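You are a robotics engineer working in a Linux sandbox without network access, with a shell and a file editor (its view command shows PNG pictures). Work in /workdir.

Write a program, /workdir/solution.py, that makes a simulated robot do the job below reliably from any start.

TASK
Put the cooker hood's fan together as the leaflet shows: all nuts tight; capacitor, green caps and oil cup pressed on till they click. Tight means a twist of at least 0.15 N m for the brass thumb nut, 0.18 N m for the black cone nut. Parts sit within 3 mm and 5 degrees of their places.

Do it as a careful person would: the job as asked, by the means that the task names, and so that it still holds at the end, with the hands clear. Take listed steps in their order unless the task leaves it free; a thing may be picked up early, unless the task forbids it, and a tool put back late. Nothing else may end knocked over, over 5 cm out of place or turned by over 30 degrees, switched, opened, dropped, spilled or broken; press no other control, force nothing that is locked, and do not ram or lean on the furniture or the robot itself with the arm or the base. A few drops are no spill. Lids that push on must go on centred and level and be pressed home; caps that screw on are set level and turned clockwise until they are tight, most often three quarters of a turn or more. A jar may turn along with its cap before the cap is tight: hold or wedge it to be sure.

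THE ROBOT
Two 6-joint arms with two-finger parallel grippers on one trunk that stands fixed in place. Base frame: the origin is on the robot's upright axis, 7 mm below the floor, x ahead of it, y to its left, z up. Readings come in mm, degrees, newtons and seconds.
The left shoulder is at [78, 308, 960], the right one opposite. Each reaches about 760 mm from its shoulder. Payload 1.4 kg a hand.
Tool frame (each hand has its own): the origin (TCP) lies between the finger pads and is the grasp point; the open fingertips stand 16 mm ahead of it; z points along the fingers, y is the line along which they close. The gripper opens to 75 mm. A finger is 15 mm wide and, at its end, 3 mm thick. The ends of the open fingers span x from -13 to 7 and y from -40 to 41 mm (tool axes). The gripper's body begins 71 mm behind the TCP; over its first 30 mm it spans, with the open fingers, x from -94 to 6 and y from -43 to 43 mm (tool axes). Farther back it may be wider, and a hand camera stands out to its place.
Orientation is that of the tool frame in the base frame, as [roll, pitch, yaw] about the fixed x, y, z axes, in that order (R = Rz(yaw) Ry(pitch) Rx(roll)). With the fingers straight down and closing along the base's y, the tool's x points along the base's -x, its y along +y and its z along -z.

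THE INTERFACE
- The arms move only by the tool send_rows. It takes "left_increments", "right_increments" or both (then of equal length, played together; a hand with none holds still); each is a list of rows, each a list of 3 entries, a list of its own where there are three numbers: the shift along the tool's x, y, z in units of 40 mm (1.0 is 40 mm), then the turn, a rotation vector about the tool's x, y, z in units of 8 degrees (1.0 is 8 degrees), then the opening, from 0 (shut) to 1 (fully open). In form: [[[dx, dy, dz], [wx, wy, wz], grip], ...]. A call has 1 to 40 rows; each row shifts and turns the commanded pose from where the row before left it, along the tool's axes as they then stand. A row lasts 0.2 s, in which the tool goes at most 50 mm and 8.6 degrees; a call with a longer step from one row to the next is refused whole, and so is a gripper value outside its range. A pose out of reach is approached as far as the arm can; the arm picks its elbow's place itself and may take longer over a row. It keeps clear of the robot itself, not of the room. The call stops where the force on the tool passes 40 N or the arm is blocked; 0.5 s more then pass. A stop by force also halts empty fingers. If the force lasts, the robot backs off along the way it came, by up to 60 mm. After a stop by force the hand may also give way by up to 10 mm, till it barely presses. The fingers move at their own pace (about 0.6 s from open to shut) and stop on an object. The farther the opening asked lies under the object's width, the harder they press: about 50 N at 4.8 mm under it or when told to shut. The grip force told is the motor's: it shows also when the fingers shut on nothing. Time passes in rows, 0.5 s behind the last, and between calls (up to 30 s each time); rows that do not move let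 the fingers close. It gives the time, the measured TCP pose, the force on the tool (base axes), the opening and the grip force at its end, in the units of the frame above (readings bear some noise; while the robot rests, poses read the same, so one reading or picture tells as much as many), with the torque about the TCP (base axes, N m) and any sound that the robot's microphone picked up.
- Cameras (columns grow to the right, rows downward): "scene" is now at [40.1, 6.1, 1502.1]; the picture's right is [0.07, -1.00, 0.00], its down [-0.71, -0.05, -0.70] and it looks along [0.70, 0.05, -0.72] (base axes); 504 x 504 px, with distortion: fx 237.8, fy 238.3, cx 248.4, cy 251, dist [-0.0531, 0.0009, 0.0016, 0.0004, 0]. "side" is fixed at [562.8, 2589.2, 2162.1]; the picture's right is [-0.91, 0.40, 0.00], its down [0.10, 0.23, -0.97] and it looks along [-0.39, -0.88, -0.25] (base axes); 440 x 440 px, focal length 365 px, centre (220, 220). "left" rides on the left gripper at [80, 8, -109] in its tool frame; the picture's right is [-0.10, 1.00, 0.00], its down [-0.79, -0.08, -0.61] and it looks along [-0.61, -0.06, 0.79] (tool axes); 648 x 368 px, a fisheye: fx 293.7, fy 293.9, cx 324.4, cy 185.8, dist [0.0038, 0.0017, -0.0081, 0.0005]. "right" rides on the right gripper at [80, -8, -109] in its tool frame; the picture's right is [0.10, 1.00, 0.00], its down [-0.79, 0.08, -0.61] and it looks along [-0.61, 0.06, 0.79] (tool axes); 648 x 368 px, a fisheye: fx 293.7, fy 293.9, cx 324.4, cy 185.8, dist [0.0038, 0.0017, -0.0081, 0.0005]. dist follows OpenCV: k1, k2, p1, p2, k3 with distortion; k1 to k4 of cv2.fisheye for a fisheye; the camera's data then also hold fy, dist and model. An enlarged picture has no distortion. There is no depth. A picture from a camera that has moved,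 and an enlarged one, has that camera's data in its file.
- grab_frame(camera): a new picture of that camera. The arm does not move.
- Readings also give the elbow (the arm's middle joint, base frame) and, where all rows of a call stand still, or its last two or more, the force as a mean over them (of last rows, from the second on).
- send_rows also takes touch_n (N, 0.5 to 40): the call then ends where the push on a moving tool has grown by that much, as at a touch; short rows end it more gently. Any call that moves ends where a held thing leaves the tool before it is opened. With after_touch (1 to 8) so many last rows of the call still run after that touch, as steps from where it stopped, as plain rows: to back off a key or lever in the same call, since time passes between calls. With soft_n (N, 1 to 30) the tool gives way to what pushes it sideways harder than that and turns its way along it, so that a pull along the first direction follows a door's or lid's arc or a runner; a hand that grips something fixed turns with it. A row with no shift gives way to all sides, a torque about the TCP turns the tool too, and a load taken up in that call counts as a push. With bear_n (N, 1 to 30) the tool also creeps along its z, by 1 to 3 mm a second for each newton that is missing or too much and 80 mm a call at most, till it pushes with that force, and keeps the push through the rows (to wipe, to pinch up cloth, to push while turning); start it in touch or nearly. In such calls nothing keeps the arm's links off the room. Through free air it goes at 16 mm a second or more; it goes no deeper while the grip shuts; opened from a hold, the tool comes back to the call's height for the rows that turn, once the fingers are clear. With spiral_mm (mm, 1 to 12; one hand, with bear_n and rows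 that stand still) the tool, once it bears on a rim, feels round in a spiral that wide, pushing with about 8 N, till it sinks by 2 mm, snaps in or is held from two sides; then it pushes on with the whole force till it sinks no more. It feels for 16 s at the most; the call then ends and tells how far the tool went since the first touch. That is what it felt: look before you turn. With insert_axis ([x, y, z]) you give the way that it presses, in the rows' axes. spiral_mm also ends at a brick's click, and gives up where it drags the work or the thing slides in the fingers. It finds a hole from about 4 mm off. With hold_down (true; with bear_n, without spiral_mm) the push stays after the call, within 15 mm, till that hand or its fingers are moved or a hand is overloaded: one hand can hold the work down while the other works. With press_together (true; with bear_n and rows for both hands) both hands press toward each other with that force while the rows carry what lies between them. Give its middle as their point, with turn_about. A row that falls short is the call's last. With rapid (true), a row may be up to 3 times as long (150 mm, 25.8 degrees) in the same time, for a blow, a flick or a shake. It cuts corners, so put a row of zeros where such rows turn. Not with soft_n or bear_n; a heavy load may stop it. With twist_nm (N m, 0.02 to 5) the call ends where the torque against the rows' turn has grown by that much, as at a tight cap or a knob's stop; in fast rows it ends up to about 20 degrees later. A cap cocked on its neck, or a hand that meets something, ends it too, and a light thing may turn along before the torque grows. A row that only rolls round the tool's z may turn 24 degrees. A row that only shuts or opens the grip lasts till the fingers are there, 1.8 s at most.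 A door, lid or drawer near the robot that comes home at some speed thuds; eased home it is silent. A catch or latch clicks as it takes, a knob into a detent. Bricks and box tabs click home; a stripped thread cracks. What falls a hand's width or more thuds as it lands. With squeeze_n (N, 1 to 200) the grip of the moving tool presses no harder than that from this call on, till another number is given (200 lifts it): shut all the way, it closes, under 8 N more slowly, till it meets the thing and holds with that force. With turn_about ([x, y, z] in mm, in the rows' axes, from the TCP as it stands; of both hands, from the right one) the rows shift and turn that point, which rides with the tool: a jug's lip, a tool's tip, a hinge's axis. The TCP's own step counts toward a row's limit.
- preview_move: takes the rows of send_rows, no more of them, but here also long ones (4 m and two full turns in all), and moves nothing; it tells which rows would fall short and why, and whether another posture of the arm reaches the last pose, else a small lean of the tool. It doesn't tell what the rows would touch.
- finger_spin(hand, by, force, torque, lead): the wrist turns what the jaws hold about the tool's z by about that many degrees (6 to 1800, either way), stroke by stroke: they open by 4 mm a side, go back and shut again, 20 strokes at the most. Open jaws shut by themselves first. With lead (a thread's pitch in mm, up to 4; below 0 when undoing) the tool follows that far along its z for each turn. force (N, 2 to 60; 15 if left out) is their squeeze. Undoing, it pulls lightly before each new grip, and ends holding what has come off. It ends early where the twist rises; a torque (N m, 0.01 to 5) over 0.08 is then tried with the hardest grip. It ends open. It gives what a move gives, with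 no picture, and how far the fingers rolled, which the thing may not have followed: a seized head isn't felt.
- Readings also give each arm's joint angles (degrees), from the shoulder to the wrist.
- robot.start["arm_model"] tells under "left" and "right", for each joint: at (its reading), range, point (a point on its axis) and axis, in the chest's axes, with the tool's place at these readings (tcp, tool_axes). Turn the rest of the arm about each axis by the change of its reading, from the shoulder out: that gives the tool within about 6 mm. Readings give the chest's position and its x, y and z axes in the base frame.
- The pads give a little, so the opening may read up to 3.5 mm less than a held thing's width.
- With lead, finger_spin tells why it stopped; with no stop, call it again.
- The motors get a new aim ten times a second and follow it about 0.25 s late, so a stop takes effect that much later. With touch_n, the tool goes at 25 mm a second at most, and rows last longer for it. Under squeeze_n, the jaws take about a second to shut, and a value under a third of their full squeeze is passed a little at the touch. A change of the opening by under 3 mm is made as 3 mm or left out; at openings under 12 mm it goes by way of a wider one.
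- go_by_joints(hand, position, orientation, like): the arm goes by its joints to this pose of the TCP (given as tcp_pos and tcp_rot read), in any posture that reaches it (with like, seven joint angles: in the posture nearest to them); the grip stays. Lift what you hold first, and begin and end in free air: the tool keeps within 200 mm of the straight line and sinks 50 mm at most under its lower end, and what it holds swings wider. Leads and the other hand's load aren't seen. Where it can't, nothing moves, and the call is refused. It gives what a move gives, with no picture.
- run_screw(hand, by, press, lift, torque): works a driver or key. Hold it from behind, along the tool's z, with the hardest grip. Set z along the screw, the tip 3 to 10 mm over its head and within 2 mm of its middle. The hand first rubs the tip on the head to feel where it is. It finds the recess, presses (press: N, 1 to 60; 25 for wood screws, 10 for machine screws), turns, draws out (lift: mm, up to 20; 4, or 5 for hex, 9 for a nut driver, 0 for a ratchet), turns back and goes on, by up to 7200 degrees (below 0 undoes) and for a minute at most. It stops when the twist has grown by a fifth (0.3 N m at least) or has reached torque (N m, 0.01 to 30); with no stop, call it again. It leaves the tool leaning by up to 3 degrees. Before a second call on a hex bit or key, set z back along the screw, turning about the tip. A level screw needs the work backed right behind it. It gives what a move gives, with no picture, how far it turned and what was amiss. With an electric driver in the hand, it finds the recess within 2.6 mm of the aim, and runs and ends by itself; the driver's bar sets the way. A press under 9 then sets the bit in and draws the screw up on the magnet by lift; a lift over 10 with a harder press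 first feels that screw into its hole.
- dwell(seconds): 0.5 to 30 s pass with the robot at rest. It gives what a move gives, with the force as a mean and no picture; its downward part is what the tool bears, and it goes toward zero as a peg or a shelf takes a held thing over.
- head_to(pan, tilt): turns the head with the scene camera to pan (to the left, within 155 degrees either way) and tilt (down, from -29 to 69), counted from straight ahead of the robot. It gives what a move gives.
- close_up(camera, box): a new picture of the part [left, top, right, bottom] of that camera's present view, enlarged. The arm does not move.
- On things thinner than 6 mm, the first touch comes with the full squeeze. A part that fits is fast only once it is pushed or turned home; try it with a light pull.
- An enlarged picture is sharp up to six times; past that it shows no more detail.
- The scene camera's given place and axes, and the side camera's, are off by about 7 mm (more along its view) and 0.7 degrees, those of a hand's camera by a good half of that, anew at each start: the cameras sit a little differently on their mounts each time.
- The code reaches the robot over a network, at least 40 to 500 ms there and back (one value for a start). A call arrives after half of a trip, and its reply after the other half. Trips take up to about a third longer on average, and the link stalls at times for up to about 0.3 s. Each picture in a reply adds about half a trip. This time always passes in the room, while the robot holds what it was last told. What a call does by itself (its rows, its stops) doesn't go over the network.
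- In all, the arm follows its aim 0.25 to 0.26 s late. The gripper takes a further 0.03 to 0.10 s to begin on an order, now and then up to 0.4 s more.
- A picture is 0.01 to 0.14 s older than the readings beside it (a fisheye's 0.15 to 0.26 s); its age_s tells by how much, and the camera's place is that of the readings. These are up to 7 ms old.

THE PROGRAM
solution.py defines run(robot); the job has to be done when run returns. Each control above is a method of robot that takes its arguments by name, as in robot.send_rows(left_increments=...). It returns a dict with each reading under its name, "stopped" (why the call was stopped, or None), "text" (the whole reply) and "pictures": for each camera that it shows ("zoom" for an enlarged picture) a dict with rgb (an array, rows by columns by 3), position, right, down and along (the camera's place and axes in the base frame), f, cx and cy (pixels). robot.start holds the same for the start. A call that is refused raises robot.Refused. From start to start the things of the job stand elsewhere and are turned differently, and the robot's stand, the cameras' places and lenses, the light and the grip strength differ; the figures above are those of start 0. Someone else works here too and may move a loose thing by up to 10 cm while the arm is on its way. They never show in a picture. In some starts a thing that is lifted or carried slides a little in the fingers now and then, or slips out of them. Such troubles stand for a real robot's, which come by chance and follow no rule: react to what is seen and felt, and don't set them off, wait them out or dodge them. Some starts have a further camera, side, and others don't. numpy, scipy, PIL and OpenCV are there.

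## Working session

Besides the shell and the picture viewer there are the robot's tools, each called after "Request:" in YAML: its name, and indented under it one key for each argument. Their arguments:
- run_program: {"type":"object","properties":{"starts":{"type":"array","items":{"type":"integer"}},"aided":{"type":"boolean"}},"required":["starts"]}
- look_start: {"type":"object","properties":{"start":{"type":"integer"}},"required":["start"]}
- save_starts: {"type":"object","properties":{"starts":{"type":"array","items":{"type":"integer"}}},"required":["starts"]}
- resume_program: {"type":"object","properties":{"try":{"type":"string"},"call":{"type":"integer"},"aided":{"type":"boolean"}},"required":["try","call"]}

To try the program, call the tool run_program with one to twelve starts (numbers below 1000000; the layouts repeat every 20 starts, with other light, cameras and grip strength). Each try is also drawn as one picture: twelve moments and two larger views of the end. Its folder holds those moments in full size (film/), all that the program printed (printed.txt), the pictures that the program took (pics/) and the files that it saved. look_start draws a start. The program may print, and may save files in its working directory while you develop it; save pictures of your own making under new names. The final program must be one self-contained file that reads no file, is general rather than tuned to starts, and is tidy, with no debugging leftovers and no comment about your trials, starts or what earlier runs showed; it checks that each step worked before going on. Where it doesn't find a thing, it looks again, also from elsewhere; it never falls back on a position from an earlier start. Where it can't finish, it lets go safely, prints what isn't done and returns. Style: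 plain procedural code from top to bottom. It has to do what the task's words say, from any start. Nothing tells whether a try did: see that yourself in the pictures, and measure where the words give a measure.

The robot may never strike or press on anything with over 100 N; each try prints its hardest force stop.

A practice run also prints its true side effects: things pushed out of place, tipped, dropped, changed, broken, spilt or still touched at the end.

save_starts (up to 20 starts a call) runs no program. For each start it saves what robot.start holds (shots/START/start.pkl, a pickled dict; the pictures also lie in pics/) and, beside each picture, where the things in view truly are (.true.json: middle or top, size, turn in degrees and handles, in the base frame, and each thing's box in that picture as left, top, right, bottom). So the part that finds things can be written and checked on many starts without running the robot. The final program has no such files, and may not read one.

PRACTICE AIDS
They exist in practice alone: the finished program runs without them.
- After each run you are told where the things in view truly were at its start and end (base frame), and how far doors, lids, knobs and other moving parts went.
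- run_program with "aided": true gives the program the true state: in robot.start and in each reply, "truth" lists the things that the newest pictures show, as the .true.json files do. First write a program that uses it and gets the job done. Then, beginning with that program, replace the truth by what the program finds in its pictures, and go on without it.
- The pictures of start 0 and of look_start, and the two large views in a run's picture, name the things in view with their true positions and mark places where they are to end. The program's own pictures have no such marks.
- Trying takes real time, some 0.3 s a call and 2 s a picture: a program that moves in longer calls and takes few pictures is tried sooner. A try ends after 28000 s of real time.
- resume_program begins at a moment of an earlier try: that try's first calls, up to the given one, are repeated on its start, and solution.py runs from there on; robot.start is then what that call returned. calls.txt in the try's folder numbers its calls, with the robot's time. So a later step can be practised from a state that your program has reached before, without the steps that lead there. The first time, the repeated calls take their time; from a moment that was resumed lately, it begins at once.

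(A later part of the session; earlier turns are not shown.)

```bash
cd /workdir && cat src/m8_handle.py
```

```text
# ------------------------------------------------------ picking and setting down

# For each kind: the width that is gripped, the height of the pads on the part,
# the least height of the fingertips, and the squeeze in newtons.
GRIPS = {'capacitor': (18, 20, 14, 200), 'rubber mount': (20, 6, 2, 12), 'motor': (52, 18, 9, 200),
         'thumb nut': (22, 12.5, 4, 200), 'spacer': (18, 6, 2, 30), 'impeller': (24, 11, 6.6, 200),
         'cone nut': (27.5, 8, 2, 200), 'housing': (3, 116, 111.6, 200), 'green cap': (16, 9, 2.5, 30),
         'grease guard': (36, 35, 31.1, 200), 'oil cup': (46, 13, 4, 30)}
COLLAR_RADIUS = 51.5
AZIMUTHS = range(0, 360, 15)
UPRIGHT_TILTS = (12, 18, 6, 24, 0, 30, 36, 42, 48, 54, -12, -24, -36)


def is_endwise(kind, grasp):
    """A grasp is its azimuth, its tilt and a side: of the housing's collar, or of another part's two ends."""
    return kind != 'housing' and grasp[2] != 0


def facing(kind, grasp):
    return rot_z(grasp[0]) @ rot_x(90 * grasp[2] * is_endwise(kind, grasp))


def grasp_pose(kind, grasp):
    """The tool's pose in the part's frame."""
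    _, tilt, side = grasp
    _, height, floor, _ = GRIPS[kind]
    axes = facing(kind, grasp) @ rot_y(-tilt) @ FINGERS_DOWN
    if is_endwise(kind, grasp):
        return pose(axes, SHAPES[kind]['centre'] - axes @ PAD)
    tips = 6 * abs(axes[2, 2]) + 6.3 * abs(axes[2, 0])
    if abs(tilt) < 70:
        height = max(height, floor + tips)
    elif abs(tilt) > 110:
        height = min(height, SHAPES[kind]['height'] - 2 - tips)
    return pose(axes, height * UP + side * COLLAR_RADIUS * axes[:, 1] - axes @ PAD)


def grip_width(kind, grasp):
    if is_endwise(kind, grasp):
        return SHAPES[kind]['height']
    return 32 if kind == 'capacitor' and grasp[0] % 180 else GRIPS[kind][0]


def open_width(kind, grasp):
    return grip_width(kind, grasp) + (20 if kind == 'housing' else 12)


def posture_cost(hand, tools, width, points, least=3.5):
    """How awkward these poses of the tool are, or None where one is out of reach or touches something."""
    joints = list(itertools.takewhile(lambda q: q is not None, (joints_for(hand, tool, 1) for tool in tools)))
    if len(joints) < len(tools):
        return None
    if min(clearance(tool, width, points) for tool in tools) < least:
        return None
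    gap = min(gap_to_hand(apply(invert(tool), points), width + 4) for tool in tools)
    return 1.5 * max(0, 10 - min(map(room_in_joints, joints))) + 2 * max(0, 8 - gap) + 0.04 * abs(joints[0][5])


def levelled(part):
    """A round part's frame, spun about its axis so that its y is level."""
    frame = part['pose']
    if part['kind'] in YAW_PERIOD or abs(frame[2, 2]) > 0.997:
        return frame
    return frame @ pose(rot_z(heading(frame[2])))


def picking_pose(kind, frame, grasp):
    """The tool's pose on a loose part, raised or shifted by what the fingertips need; None if that is too much."""
    tool = frame @ grasp_pose(kind, grasp)
    tips = np.vstack([finger_corners(width, side)[:12] for side in (1, -1)
                      for width in (grip_width(kind, grasp), open_width(kind, grasp))])
    by_curved_sides = kind != 'capacitor' and abs(frame[2, 2]) < 0.7 and not is_endwise(kind, grasp)
    highest = min(apply(tool, PAD)[2] + (-1 if by_curved_sides else 4.5), apply(frame, SHAPES[kind]['skin'])[:, 2].max() - 4)
    for rise in np.arange(0, max(highest - apply(tool, tips)[:, 2].min(), 0.1), 0.5):
        for aside in (0, 1, -1):
            moved = shifted(tool, rise * UP + aside * min(3 * rise, 3.5) * np.cross(tool[:3, 1], UP))
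            if gap_to_ground(apply(moved, tips)) > 3.6 - WORLD['slack']:
                return moved
    return None


def pick_cost(hand, kind, frame, grasp, points):
    nominal = frame @ grasp_pose(kind, grasp)
    if abs(nominal[2, 1]) > 0.45 or joints_for(hand, nominal) is None:
        return None
    if is_endwise(kind, grasp) and frame[2, :3] @ facing(kind, grasp)[:, 0] > -0.8:
        return None
    tool = picking_pose(kind, frame, grasp)
    if tool is None:
        return None
    tools = [shifted(tool, rise * UP) for rise in (0, 12, 28)]
    cost = posture_cost(hand, tools, open_width(kind, grasp), points, (2.3 if kind in BIG_KINDS else 3.5) - WORLD['slack'])
    return cost and (cost + 2 * length((tool - nominal)[:3, 3]) + 0.3 * abs(angle_between(tool[:3, 0], UP) - 102)
                     + 15 * abs(tool[2, 1]) + 10 * is_endwise(kind, grasp))


def grasps_of(kind, tilts):
    azimuths = range(0, 360, 90) if kind == 'capacitor' else AZIMUTHS
    sides = (1, -1) if kind == 'housing' else (0,)
    endwise = itertools.product((0, 90, 180, 270), [tilt for tilt in tilts if tilt > 0], (1, -1))
    return list(itertools.product(azimuths, tilts, sides)) + list(endwise) * (90 in tilts)


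def picks(hand, part, frame, tilts, *but):
    """The grasps with which this hand can take a part that lies at frame, the best first."""
    points = obstacles(*but, *[part] * (part['kind'] not in BIG_KINDS), near=frame[:3, 3])
    costs = [(pick_cost(hand, part['kind'], frame, grasp, points), grasp) for grasp in grasps_of(part['kind'], tilts)]
    return sorted(item for item in costs if item[0] is not None)


def sight_part(hand, part, extra):
    """Refines a loose part's pose from where the hand is now; tells whether it is there."""
    kind = part['kind']
    view, blockers = photograph(hand, middle_of(part), SHAPES[kind]['size'] + 12), blockers_for(hand, part)
    found = fit(view, model_of(kind), part['pose'], part['doubt'] + extra, blockers, widths=(7, 4, 2.5, 1.5, 1))
    note('sight part', view['n'], found['score'], difference(found['pose'], part['pose']))  #DEV
    show(view, 'part %.2f' % found['score'], (model_of(kind), found['pose'], blockers))  #DEV
    if found['score'] > 0.45:
        part['pose'], part['doubt'] = found['pose'], found['doubt']
    return found['score'] > 0.45


def in_base_axes(tool, doubt):
    axes = np.kron(np.eye(2), tool[:3, :3])
    return axes @ doubt @ axes.T


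def sight_load(hand, view):
    """Measures how the part sits in the fingers, where it may have slid or turned."""
    arm = ARM[hand]
    tool, model = tool_now(hand), model_of(arm['part']['kind'])
    expected, blockers = tool @ arm['hold'], blockers_for(hand)[:-1]
    found = fit(view, model, expected, in_base_axes(tool, spread(0.6, 0.4, 0.6, 0.6, 1.5, 0.6)), blockers, expected)
    if found['score'] < arm['sharpness'] - 0.08:
        doubt = in_base_axes(tool, spread(3, 0.5, 3, 2, 6, 2))
        turned = [turned_about(expected, apply(tool, PAD), rotation_of(turn * tool[:3, 1])) for turn in (-16, -8, 0, 8, 16)]
        fits = [fit(view, model, frame, doubt, blockers, widths=(9, 6, 4, 2.5, 1.5, 1)) for frame in turned]
        best = max(fits, key=lambda other: other['support'])
        found = best if best['score'] > found['score'] + 0.04 else found
    note('load', view['n'], found['score'], difference(invert(tool) @ found['pose'], arm['hold']))  #DEV
    arm['hold'], arm['sharpness'] = invert(tool) @ found['pose'], found['score']
    return found['score'] > 0.35


def photograph_load(hand):
    shape, hold = load_of(hand)
    return photograph(hand, apply(tool_now(hand) @ hold, 0.4 * shape['centre']), 1.1 * shape['size'] + 16)


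def is_holding(hand):
    """Whether the part is still between the fingers. If not, it is taken to lie below them."""
    arm = ARM[hand]
    if arm['part'] and abs(arm['width'] - arm['held_width']) > min(3.5, 0.6 * arm['held_width']):
        note('LOST', arm['part']['kind'], arm['width'], arm['held_width'])  #DEV
        let_go(hand, 12)
    return arm['part'] is not None


def close_on(hand, part, width, squeeze):
    """Shuts the jaws on a part, and tells whether they hold something of this width."""
    arm = ARM[hand]
    set_jaws(hand, 0, squeeze)
    note('closed', part['kind'], arm['width'], width)  #DEV
    if not max(0.6, width - 4.5) < arm['width'] < width + 2.5:
        set_jaws(hand, width + 12)
        return False
    arm.update(part=part, hold=invert(tool_now(hand)) @ pose_of(part), held_width=arm['width'], sharpness=0.75)
    return True


def let_go(hand, extra):
    arm = ARM[hand]
    part, arm['part'] = arm['part'], None
    part['pose'], part['doubt'] = tool_now(hand) @ arm['hold'], spread(1, 1, 1, 3, 3, 3)
    set_jaws(hand, arm['held_width'] + extra)


def rise(hand, height, speed=12):
    return glide(hand, shifted(tool_now(hand), height * UP), speed)


def lift(hand, height):
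    """Raises the hand, and learns a big part's weight from how far the arm falls short."""
    part, goal = ARM[hand]['part'], shifted(tool_now(hand), height * UP)
    wanted = joints_for(hand, goal, -2.5)
    for _ in range(3):
        glide(hand, goal)
        if wanted is None or part is None or part['kind'] not in BIG_KINDS:
            break
        sag = sag_per_newton(hand, wanted)
        extra = sag @ (wanted - ARM[hand]['q']) / (sag @ sag)
        part['weight'] = min(max(part.get('weight', 0) + extra, 0), 10)
        note('weight', part['weight'], wanted - ARM[hand]['q'], sag)  #DEV
        if extra < 1.5:
            break


def take_hold(hand, part, grasp):
    """Grips a part where it lies; tells whether the hand has it."""
    arm, kind = ARM[hand], part['kind']
    note('PICK', hand, kind, grasp, part['pose'][:3, 3])  #DEV
    arm['opening'] = open_width(kind, grasp)
    grip = invert(part['pose']) @ picking_pose(kind, part['pose'], grasp)
    if not travel(hand, joints_for(hand, shifted(part['pose'] @ grip, 28 * UP))):
        return False
    if not sight_part(hand, part, spread(2, 2, 1, 1, 1, 1)):
        return False
    arrived = glide(hand, part['pose'] @ grip, 8)
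    trim(hand, part['pose'] @ grip, 1)
    if arrived and sight_part(hand, part, spread(1, 1, 0.3, 0.5, 0.5, 0.5)):
        trim(hand, part['pose'] @ grip, 0.8)
        note('at grasp', difference(part['pose'] @ grip, tool_now(hand)))  #DEV
        if close_on(hand, part, grip_width(kind, grasp), GRIPS[kind][3]):
            pads = apply(arm['hold'] @ grip, PAD)
            squared = turned_about(arm['hold'], pads, swing((arm['hold'] @ grip)[:3, 1], (0, 1, 0)))
            arm['hold'] = shifted(squared, (0, -pads[1], 0))
            view = photograph_load(hand)
            sight_load(hand, view)
            show(view, 'held', (model_of(kind), tool_now(hand) @ arm['hold']))  #DEV
            return True
    rise(hand, 28)
    return False


def pick(hand, part, grasp):
    if take_hold(hand, part, grasp):
        lift(hand, 28)
    return is_holding(hand)


def free_spots(part, hands):
    """Flat places with room for a part, those that suit these hands first."""
    shape = SHAPES[part['kind']]
    girth = shape['girth' if part['kind'] in BIG_KINDS else 'size']
    foot = min(girth, 81)
    points = obstacles(part)
    needed = np.where(points[:, 2] > WORLD['table'] + 55, girth, foot)
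    spots = []
    for depth in np.arange(WORLD['edge'], WORLD['foot'][1], 25):
        for across in np.arange(WORLD['right'] - 125, WORLD['left'], 25):
            spot = apply(WORLD['bench'], (depth, across, 0))
            room = (np.hypot(*(points - spot).T[:2]) - needed).min()
            levels = levels_near(spot, foot + 12)
            off_plate = np.abs(apply(invert(WORLD['plate']['pose']), spot)[:2]).max() > PLATE_SLAB[0]
            if room > 22 and len(levels) == 1 and off_plate and abs(across) > 130 + girth and on_bench(spot, foot + 45):
                strain = sum(abs(length((spot - shoulder(hand))[:2]) - 370) for hand in hands)
                spots.append((strain - 2 * min(room, 90), (*spot[:2], levels[0])))
    chosen = []
    for _, spot in sorted(spots):
        if all(math.dist(spot, other) > 45 for other in chosen):
            chosen.append(np.array(spot))
    return chosen[:14]


def setting_down(hand, part, grasp, quarters, spots, wanted):
    """Where a part in this grasp can be set down so that wanted holds: the tool's pose, or None.

    quarters is 0 for upright, 1 or -1 for on its side, and 2 or -2 for upside down.
    """
    kind = part['kind']
    tilt = grasp[1]
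    exact = tilt - 90 * quarters
    pitches = [pitch for pitch in dict.fromkeys((exact, min(max(exact, -35), 46)))
               if abs(pitch - exact) < (3 if kind in BIG_KINDS else 14) and -46 < pitch < 70]
    if is_endwise(kind, grasp) and quarters != 1:
        return None
    grip, centre = grasp_pose(kind, grasp), SHAPES[kind]['centre']
    for spot, pitch in itertools.product(spots, pitches):
        points = obstacles(part, near=spot)
        for yaw in heading(spot - shoulder(hand)) + np.array([0, 25, -25, 50, -50, 75, -75, 100, -100]):
            released, resting = [rot_z(yaw) @ rot_y(angle) @ facing(kind, grasp).T for angle in (tilt - pitch, 90 * quarters)]
            tool = pose(released, spot + resting_height(kind, released) * UP - released @ centre) @ grip
            frame = pose(resting, spot + resting_height(kind, resting) * UP - resting @ centre)
            cost = posture_cost(hand, [shifted(tool, height * UP) for height in (2.5, 30)], open_width(kind, grasp), points)
            if cost is not None and cost < 12 and wanted(frame):
                return tool @ invert(grip)
    return None


def set_down(hand, frame):
    """Sets the held part down at frame and lets go of it."""
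    arm = ARM[hand]
    note('SET DOWN', hand, frame[:3, 3], tilt_of(frame))  #DEV
    skin = SHAPES[arm['part']['kind']]['skin']
    level = apply(frame, skin)[:, 2].min()
    above = joints_for(hand, shifted(frame @ invert(arm['hold']), 22 * UP), -3)
    if above is None or not travel(hand, above) or not is_holding(hand):
        return
    sight_load(hand, photograph_load(hand))
    for _ in range(2):
        tool = tool_now(hand)
        corners = np.vstack([BODY_CORNERS, finger_corners(arm['width'], 1), finger_corners(arm['width'], -1)])
        drop = min(apply(tool @ arm['hold'], skin)[:, 2].min() - level, gap_to_ground(apply(tool, corners)) - 2.5)
        if drop > 4:
            rise(hand, 1 - drop, 6)
        else:
            trim(hand, shifted(tool, -drop * UP), 0.6, 2)
    let_go(hand, 12)
    rise(hand, 30)


def tilts_near(frame):
    return [tilt for tilt in range(-174, 181, 6) if abs(abs(tilt) - tilt_of(frame)) < 56]


def regrasp(part, placers, wanted):
    """Takes a part and sets it down nearer to upright, or else where it is easier to get at."""
    frame = part['pose'] = levelled(part)
    lying = round(tilt_of(frame) / 90)
    options = {hand: picks(hand, part, frame, tilts_near(frame)) for hand in SIDE}

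    def can_be_turned_up(at):
        tilts = (48, 54, -48, -42) if tilt_of(at) < 135 else (144, 138, -138, -132)
        return any(picks(hand, part, at, tilts) for hand in placers)

    aims = [(0, wanted), (1, can_be_turned_up), (2, can_be_turned_up)][:lying + 1] + [(lying, lambda at: True)]
    for turns, suits in aims:
        for hand in sorted(SIDE, key=lambda hand: options[hand][:1] or [(999,)]):
            spots = free_spots(part, {hand, placers[0]}) if options[hand] else []
            best = {grasp[1:]: (cost, grasp) for cost, grasp in reversed(options[hand])}
            for _, grasp in sorted(best.values()):
                target = setting_down(hand, part, grasp, turns if grasp[1] > 0 else -turns, spots, suits)
                if target is not None:
                    if pick(hand, part, grasp):
                        set_down(hand, target)
                    return True
    note('NO REGRASP', part['kind'], {hand: len(options[hand]) for hand in SIDE})  #DEV
    return False


def move_away(part):
    hands = sorted(SIDE, key=lambda hand: reach_to(hand, part))
    return not inspect(part) or regrasp(part, hands, lambda at: length((at - part['pose'])[:2, 3]) > 90)


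def make_room_for(part):
    """Moves the loose neighbour that keeps most grasps off a part."""
    frame = levelled(part)

    def grasps_without(*others):
        return sum(len(picks(hand, part, frame, tilts_near(frame), *others)) for hand in SIDE)

    def distance(other):
        return length(middle_of(other) - middle_of(part)) - SHAPES[other['kind']]['girth']

    others = sorted([other for other in loose() if other is not part and distance(other) < 170], key=distance)
    if grasps_without(*others) > grasps_without():
        move_away(max(others, key=grasps_without))
```

```bash
cd /workdir && cat src/m8b_seat.py src/m8c_screw.py
```

```text
# ------------------------------------------------------------- seating a part

# The leaflet's steps: the kind, its places on the plate, its height over the table
# when it is home, and its height when it first meets what it goes on.
STEPS = {'capacitor': ([(89.7, -85)], 12, 22.5), 'rubber mount': (STUDS, 12, 37.6), 'motor': ([AXIS], 24, 37.6),
         'thumb nut': (STUDS, 28, 37.6), 'spacer': ([AXIS], 58, 97), 'impeller': ([AXIS], 70, 97),
         'cone nut': ([AXIS], 88, 97), 'housing': ([AXIS], 12, 26.6), 'green cap': (POSTS, 120.7, 131.6),
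         'grease guard': ([AXIS], 125.7, 134), 'oil cup': ([AXIS], 153.3, 167.7)}
CLICKING = ('capacitor', 'green cap', 'oil cup')
SCREWED = {'thumb nut': 0.15, 'cone nut': 0.18}      # the twist, in N m, that counts as tight
CENTRED_ON = {'spacer': 'motor', 'impeller': 'motor', 'cone nut': 'motor', 'grease guard': 'housing',
              'oil cup': 'grease guard'}
MATING_RING = {'motor': (62, 0), 'housing': (100, 105), 'grease guard': (49, 0)}    # radius and height


def fitted(kind=None):
    return [part for part in things() if 'seat' in part and kind in (None, part['kind'])]


def loose(kind=None):
    return [part for part in things(WORLD['plate']) if 'seat' not in part and kind in (None, part['kind'])]


def home_of(kind, place):
    """A part's place in the plate's frame."""
    if kind in CENTRED_ON:
        place = fitted(CENTRED_ON[kind])[0]['seat'][:2, 3]
    return pose(np.eye(3), (*place, STEPS[kind][1]))


def over(seat, height):
    """The pose above a seat at this height over the table."""
    return WORLD['plate']['pose'] @ pose(seat[:3, :3], (*seat[:2, 3], height))


def approach_height(kind, seat):
    """The height at which a part clears all that stands round its place."""
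    standing = np.vstack([apply(part.get('seat', np.eye(4)), SHAPES[part['kind']]['skin'])
                          for part in [WORLD['plate']] + fitted()])
    near = np.hypot(*(standing - seat[:3, 3]).T[:2]) < SHAPES[kind]['girth'] + 8
    return standing[near, 2].max() + 16


def placings(hand, kind, home):
    """The cost and the azimuth on the plate of the best way to seat a part in each class of grasp."""
    top = approach_height(kind, home)
    frames = [over(home, height) for height in np.linspace(home[2, 3], top, 3 + int((top - home[2, 3]) / 45))]
    points = obstacles(near=frames[1][:3, 3] + 60 * UP)
    best = {}
    for grasp in grasps_of(kind, UPRIGHT_TILTS):
        azimuth, tilt, side = grasp
        grip = grasp_pose(kind, grasp)
        cost = posture_cost(hand, [frame @ grip for frame in frames], open_width(kind, grasp) - 3, points, 1.5)
        if cost is not None:
            cost += abs(tilt - 12) * (1 if kind in CLICKING else 0.5)
            key = azimuth % YAW_PERIOD.get(kind, 15), tilt, side
            best[key] = min(best.get(key, (math.inf,)), (cost, azimuth))
    return best


def best_transfer(part, frame, ways):
    """The best hand and grasp with which a part goes from frame straight to its seat, or None."""
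    options = []
    for hand in SIDE:
        for cost, grasp in picks(hand, part, frame, {key[1] for key in ways[hand]}):
            key = grasp[0] % YAW_PERIOD.get(part['kind'], 15), *grasp[1:]
            if key in ways[hand]:
                options.append((cost + ways[hand][key][0], hand, grasp, ways[hand][key][1] - grasp[0]))
    return min(options, default=None)


def sight_assembly(hand, view, doubt, *but):
    """Measures where the plate, with all that is on it, lies as this hand sees it."""
    plate = WORLD['plate']
    parts = [part for part in fitted() if part['home'] and all(part is not other for other in but)]
    model = model_of('plate') + [(SHAPES[part['kind']], part['seat']) for part in parts]
    blockers = blockers_for(hand, plate, *parts)
    found = fit(view, model, plate['pose'], doubt, blockers, widths=(5, 3, 2, 1.3, 1))
    note('assembly', view['n'], found['score'], difference(found['pose'], plate['pose']))  #DEV
    DEV['assembly'] = (model, found['pose'], blockers)  #DEV
    if found['score'] > 0.35:
        plate['pose'], plate['doubt'] = found['pose'], found['doubt']
    return found['score'] > 0.35


def level_plate():
    frame = WORLD['plate']['pose']
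    WORLD['plate']['pose'] = pose(rot_z(heading(frame[:3, 0])), (*frame[:2, 3], WORLD['table']))


def sight_widely(hand, *but):
    """A first, wide look at the assembly from a new posture."""
    level_plate()
    top = max([part['seat'][2, 3] for part in fitted()], default=0)
    view = photograph(hand, apply(WORLD['plate']['pose'], (10 + 0.6 * top) * UP), 200)
    seen = sight_assembly(hand, view, spread(2, 2, 1, 0.3, 0.3, 0.5), *but)
    show(view, 'wide', DEV['assembly'])  #DEV
    return seen


def sight_joint(hand, sway=0.4):
    """Looks at the held part and at its place together."""
    view = photograph_load(hand)
    sight_assembly(hand, view, WORLD['plate']['doubt'] + spread(*[sway] * 3, *[sway / 6] * 3))
    sight_load(hand, view)
    show(view, 'joint', DEV['assembly'], (model_of(ARM[hand]['part']['kind']), tool_now(hand) @ ARM[hand]['hold']))  #DEV


def misfit(hand, seat):
    """The shift that takes the held part's holes to the tips that go into them, and the turn."""
    kind = ARM[hand]['part']['kind']
    ring = pose(np.eye(3), MATING_RING.get(kind, (0, 0))[1] * UP)
    here, goal = tool_now(hand) @ ARM[hand]['hold'] @ ring, over(seat, STEPS[kind][2]) @ ring
    error = difference(goal, here)
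    if kind not in YAW_PERIOD:
        error[3:] = vector_of(swing(here[:3, 2], goal[:3, 2]))
    return error


def mating_point(hand):
    """The middle of the held part's holes, in the tool's frame."""
    return apply(ARM[hand]['hold'], MATING_RING.get(ARM[hand]['part']['kind'], (0, 0))[1] * UP)


def shift_load(hand, step, speed=6):
    tool = tool_now(hand)
    return glide(hand, shifted(turned_about(tool, apply(tool, mating_point(hand)), rotation_of(step[3:])), step[:3]), speed)


def aiming_step(hand, seat, offset):
    """By how much a turn of the shoulder joint alone would miss the place, and the joint step that mends it."""
    kind = ARM[hand]['part']['kind']
    radius = MATING_RING.get(kind, (20,))[0]
    error = misfit(hand, seat)
    gap, hover = -error[2], 2.5 + radius * math.radians(length(error[3:5]) + tilt_of(seat))
    arc = jacobian(hand, ARM[hand]['q'], mating_point(hand))[:3, 1]
    error[:3] -= arc * error[2] / arc[2] - offset
    yaw_lever = radius * (kind in YAW_PERIOD)
    step = correction(hand, error, mating_point(hand), yaw_lever)
    step[1] += (hover - gap) / arc[2]
    step[1] *= not -1.8 < step[1] * arc[2] < 1
    return math.hypot(*error[:2], yaw_lever * math.radians(error[5]), max(0, gap - hover - 2.5)), step


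def line_up(hand, seat, offset):
    """Nudges the held part till it hovers in line with its place, as the camera confirms."""
    for look in range(4):
        for _ in range(5):
            miss, step = aiming_step(hand, seat, offset)
            if miss < 0.3 + 0.1 * look:
                break
            nudge(hand, np.clip(step, -2.5, 2.5))
        sight_joint(hand)
        note('lined up', look, aiming_step(hand, seat, offset)[0], misfit(hand, seat))  #DEV
        if aiming_step(hand, seat, offset)[0] < 0.45 + 0.1 * look:
            break


def land(hand, seat, depth):
    """Lowers the part with the shoulder joint alone, so that the other joints keep their aim."""
    arm = ARM[hand]
    rest, shoulder_joint = at_rest(hand, arm['q']), np.eye(6)[1]
    turn = (misfit(hand, seat)[2] - depth) / jacobian(hand, arm['q'], mating_point(hand))[2, 1] + 0.8
    send(hand, [rest + shoulder_joint * (drag(hand, arm['q'])[1] + turn * t) for t in np.linspace(0, 1, 8)])


def hover_over(hand, seat, offset):
    """Brings the held part square over its place, and tells whether it got there."""
    sight_joint(hand)
    for hover in (30, 8, 8):
        error = misfit(hand, seat)
        if -error[2] > hover + 6 or hover == 8 and (length(error[3:5]) > 1.2 or length(error[:2]) > 4):
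            shift_load(hand, error + np.r_[hover * UP + offset, 0, 0, 0], 10)
            if -error[2] > hover + 15:
                sight_widely(hand)
    sight_joint(hand, 0.8)
    if not is_holding(hand) or length(misfit(hand, seat)[3:5]) > 6:
        return False
    line_up(hand, seat, offset)
    return True


def sight_line(hand):
    """The line from the camera to the held part, along which its place is least sure, for each level mm."""
    line = apply(tool_now(hand), mating_point(hand)) - camera_now(hand)[:3, 3]
    return line / length(line[:2])


def slip_on(hand, seat, offset):
    """Lands the held part on its stud, shaft or rim, and tells whether it went on."""
    if not hover_over(hand, seat, offset):
        return False
    land(hand, seat, 5)
    sight_joint(hand, 1.2)
    error = misfit(hand, seat)
    note('LANDED', ARM[hand]['part']['kind'], DEV['n'], error, ARM[hand]['force'])  #DEV
    return error[2] > 2.5 and length(error[:2]) < 2.5


def start_nut(hand, seat, offset):
    """Lands a nut a little short of its thread and slides it on till it drops; tells whether it did."""
    away = sight_line(hand) * (1, 1, 0)
    if not hover_over(hand, seat, offset - 0.5 * away):
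        return False
    land(hand, seat, 2)
    push(hand, 2.2 * away - 2 * UP, -2 * UP)
    sight_joint(hand, 1.2)
    error = misfit(hand, seat)[:3]
    error -= sight_line(hand) * np.clip(error @ away, -2.2, 2.2)
    note('LANDED', ARM[hand]['part']['kind'], DEV['n'], misfit(hand, seat), error, ARM[hand]['force'])  #DEV
    return error[2] > 1 and length(error[:2]) < 1.5


def wedge_in(hand, seat, offset):
    """Dips a corner of the capacitor into its socket, slides it into the socket's corner and rights it there."""
    axes = over(seat, 0)[:3, :2]
    signs = np.where((shoulder(hand) - over(seat, 0)[:3, 3]) @ axes > 0, 1, -1)
    along, across = (axes * signs).T
    leaning = pose(rotation_of((-8 * signs[1], 5 * signs[0], 0)) @ seat[:3, :3], seat[:3, 3])
    if not hover_over(hand, leaning, offset - 2.5 * (along + across)):
        return False
    land(hand, leaning, 1)
    push(hand, *[a * along + b * across for a, b in ((2, 2), (3.5, 3.5), (5, 1), (1, 5), (2, 2))])
    sight_joint(hand, 1.2)
    tool, before = tool_now(hand), misfit(hand, seat)
    corner = min(apply(tool @ ARM[hand]['hold'], SHAPES['capacitor']['skin']), key=lambda point: point[2])
    if length(before[:2]) < 3:
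        bear_along(hand, turned_about(tool, corner, rotation_of(before[3:])), 1.8 * (along + across) - 2 * UP, 1)
        push(hand, -5 * UP)
        sight_joint(hand, 1.5)
    error = misfit(hand, seat)
    note('LANDED capacitor', DEV['n'], before, error, ARM[hand]['force'])  #DEV
    return error[2] - before[2] > 2.2 and length(error[:2]) < 3


def engage(hand, seat):
    """Gets the held part started on its place. A miss leaves it at a known height, which tells how far off it was."""
    kind, offset = ARM[hand]['part']['kind'], np.zeros(3)
    start = wedge_in if kind == 'capacitor' else start_nut if kind in SCREWED else slip_on
    for attempt in range(6):
        if start(hand, seat, offset):
            return True
        if not is_holding(hand):
            break
        sunk, line = misfit(hand, seat)[2], sight_line(hand)
        if attempt % 2 or kind == 'capacitor':
            offset = 0.3 * attempt * rot_z(137 * attempt)[:, 0]
        else:
            offset = np.clip((0.7 - sunk) / line[2], -1.8, 1.8) * line * (1, 1, 0)
        rise(hand, max(sunk, 0) + 6, 6)
    return False


def push_home(hand, seat):
    """Lowers the held part to its seat and presses it down, till it clicks if it is to click."""
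    kind = ARM[hand]['part']['kind']
    _, home, entry = STEPS[kind]
    shift_load(hand, misfit(hand, seat) * (0, 0, 1, 1, 1, 0) + np.r_[(home - entry) * UP, 0, 0, 0], 5)
    for force in (8, 14, 20, 26, 31) if kind in CLICKING else (5,):
        push(hand, -force * UP)
        note('bear', force, ARM[hand]['force'], misfit(hand, seat), ARM[hand]['width'])  #DEV
        if WORLD['clicked']:
            break
    relax(hand)


def centre_guard(hand):
    """Slides the guard, by the cup that has clicked onto it, to the plate's axis; returns the cup's seat there."""
    fitted('grease guard')[0].update(seat=pose(np.eye(3), STEPS['grease guard'][1] * UP), home=False)
    seat = pose(np.eye(3), STEPS['oil cup'][1] * UP)
    for _ in range(3):
        sight_widely(hand)
        error = misfit(hand, seat) * (1, 1, 0, 0, 0, 0)
        note('CENTRE', error)  #DEV
        if length(error) < 1.5:
            break
        nudge(hand, correction(hand, error, mating_point(hand)))
    relax(hand)
    return seat


def sight_seat(hand, part, sway):
    """Measures how a part sits on the assembly, and tells whether it is there at all."""
    kind = part['kind']
    view, blockers = photograph(hand, middle_of(part), 1.1 * SHAPES[kind]['size'] + 20), blockers_for(hand, part)
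    sight_assembly(hand, view, WORLD['plate']['doubt'] + spread(*[sway] * 3, *[sway / 5] * 3), part)
    expected = over(part['goal'], part['seat'][2, 3])
    play = 0.03 * min(SHAPES[kind]['girth'], 30)
    found = fit(view, model_of(kind), expected, spread(play, play, 3, 2, 2, 1), blockers, widths=(7, 4, 2.5, 1.5, 1))
    show(view, 'seat %.2f' % found['score'], DEV['assembly'], (model_of(kind), found['pose'], blockers))  #DEV
    note('SEAT', kind, view['n'], found['score'], (invert(WORLD['plate']['pose']) @ found['pose'])[:3, 3], tilt_of(found['pose']))  #DEV
    if found['score'] > 0.4:
        part['seat'] = invert(WORLD['plate']['pose']) @ found['pose']
    return found['score'] > 0.4


def measure_seat(hand, part):
    return sight_widely(hand, part) and sight_seat(hand, part, 0.1)


def is_centred(part):
    error = difference(part['seat'], part['goal'])
    return length(error[:2]) < 2.4 and length(error[3:]) < 4


def is_home(part):
    return is_centred(part) and part['seat'][2, 3] - part['goal'][2, 3] < 1.6


def leave_on(hand, seat):
    """Presses the held part home, unless it is to be screwed, and lets go of it."""
    part = ARM[hand]['part']
    if part['kind'] in SCREWED:
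        relax(hand)
    else:
        push_home(hand, seat)
    if part['kind'] == 'oil cup' and WORLD['clicked']:
        seat = centre_guard(hand)
    let_go(hand, 18 if part['kind'] == 'housing' else 9)
    proud = max((part['pose'] - WORLD['plate']['pose'] @ seat)[2, 3], 0)
    part.update(goal=seat, seat=shifted(seat, proud * UP), home=False)
    rise(hand, 25)


def put_on(hand, seat):
    """Carries the held part to its seat, puts it on and lets go; tells whether it went on."""
    height = approach_height(ARM[hand]['part']['kind'], seat)
    WORLD['clicked'] = False
    save_state('held%d' % DEV['calls'])  #DEV
    above = joints_for(hand, over(seat, height) @ invert(ARM[hand]['hold']), -3)
    if above is None or not (travel(hand, above) and is_holding(hand) and sight_widely(hand) and engage(hand, seat)):
        return False
    leave_on(hand, seat)
    return True
# ------------------------------------------------------------------ screwing

def turning_pose(part, height, azimuth, tilt):
    return over(pose(np.eye(3), part['goal'][:3, 3]), height) @ grasp_pose(part['kind'], (azimuth, tilt, 0))


def widest_stroke(part):
    """The hand, the tilt and the falling azimuths of the longest clear clockwise stroke on a nut."""
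    kind = part['kind']
    points, strokes = obstacles(part, near=middle_of(part) + 60 * UP), []
    points = points[points[:, 2] > WORLD['table'] + STEPS[kind][1] + 2]
    for hand, tilt in itertools.product(SIDE, (15, 9, 21, 3, 27, 33, 39)):
        run, roll = [], 0
        for azimuth in range(720, 0, -8):
            tools = [turning_pose(part, STEPS[kind][1] + extra, azimuth, tilt) for extra in (0, 8, 25)]
            if posture_cost(hand, tools, GRIPS[kind][0] + 12, points, 6) is None:
                run = []
                continue
            last, roll = roll, joints_for(hand, tools[0])[5]
            run = run * int(abs(roll - last) < 30) + [azimuth]
            strokes.append((8 * len(run) - 3 * abs(tilt - 15) * min(1, len(run) / 20), hand, tilt, run))
    if not strokes:
        raise RuntimeError('no hand can turn the %s' % kind)
    return max(strokes)[1:]


def sweep(hand, tools, opening, turn, **options):
    """Works the jaws, then takes the tool through these poses by so many degrees a row."""
    arm = ARM[hand]
    arm['opening'] = opening
    corners = [q for q in (joints_for(hand, tool, -5) for tool in tools[1:]) if q is not None]
    path = paced(hand, [arm['q']] + corners, 40, turn)
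    aims = leading_aims(hand, path)
    return send(hand, [arm['aim']] * 2 + aims + [aims[-1], at_rest(hand, path[-1])], squeeze_n=200, **options)


def screw_down(part):
    """Turns a nut clockwise, stroke by stroke, till it is down and twice in a row stops the hand by its twist."""
    kind = part['kind']
    width, home = GRIPS[kind][0], STEPS[kind][1]
    hand, tilt, azimuths = widest_stroke(part)
    note('STROKE', hand, tilt, azimuths[0], azimuths[-1])  #DEV
    arm, height, allowance, stops = ARM[hand], part['seat'][2, 3], np.zeros(3), 0
    arm['opening'] = width + 12
    above = joints_for(hand, turning_pose(part, height + 20, azimuths[0], tilt), -5)
    if above is None or not (travel(hand, above) and measure_seat(hand, part)):
        return False
    glide(hand, turning_pose(part, height, azimuths[0], tilt), 8)
    turns = (azimuths[0] - azimuths[-1]) / 360
    for stroke in range(int(14 / turns)):
        if stops or stroke % 4 == 0:
            if not sight_seat(hand, part, 1):
                break
            height = max(part['seat'][2, 3], home)
            stops *= is_home(part)
        if stops == 2:
            break
        tools = [turning_pose(part, max(height + (azimuth - azimuths[0]) / 360, home), azimuth, tilt)
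                 for azimuth in azimuths]
        trim(hand, tools[0], 1.8)
        sweep(hand, tools, 0, 2.5 if stops else 7.8, twist_nm=1.45 * SCREWED[kind])
        note('TURN', stroke, arm['width'], difference(tools[-1], tool_now(hand)), arm['torque'], WORLD['stop'])  #DEV
        stops = stops + 1 if 'torque grew' in WORLD['stop'] and arm['width'] > width - 4 else 0
        reached = min(range(len(tools)), key=lambda i: abs(difference(tools[i], tool_now(hand))[5]))
        height = max(height - turns * reached / len(tools), home)
        back = [turning_pose(part, height, azimuth, tilt) for azimuth in azimuths[max(reached, 1)::-1]]
        sweep(hand, [shifted(tool, allowance * i / len(back)) for i, tool in enumerate(back, 1)], width + 12, 7.8)
        allowance = np.clip(allowance + 0.6 * difference(back[-1], tool_now(hand))[:3], -5, 5)
        note('back', difference(back[-1], tool_now(hand)))  #DEV
    rise(hand, 25)
    return stops == 2
```

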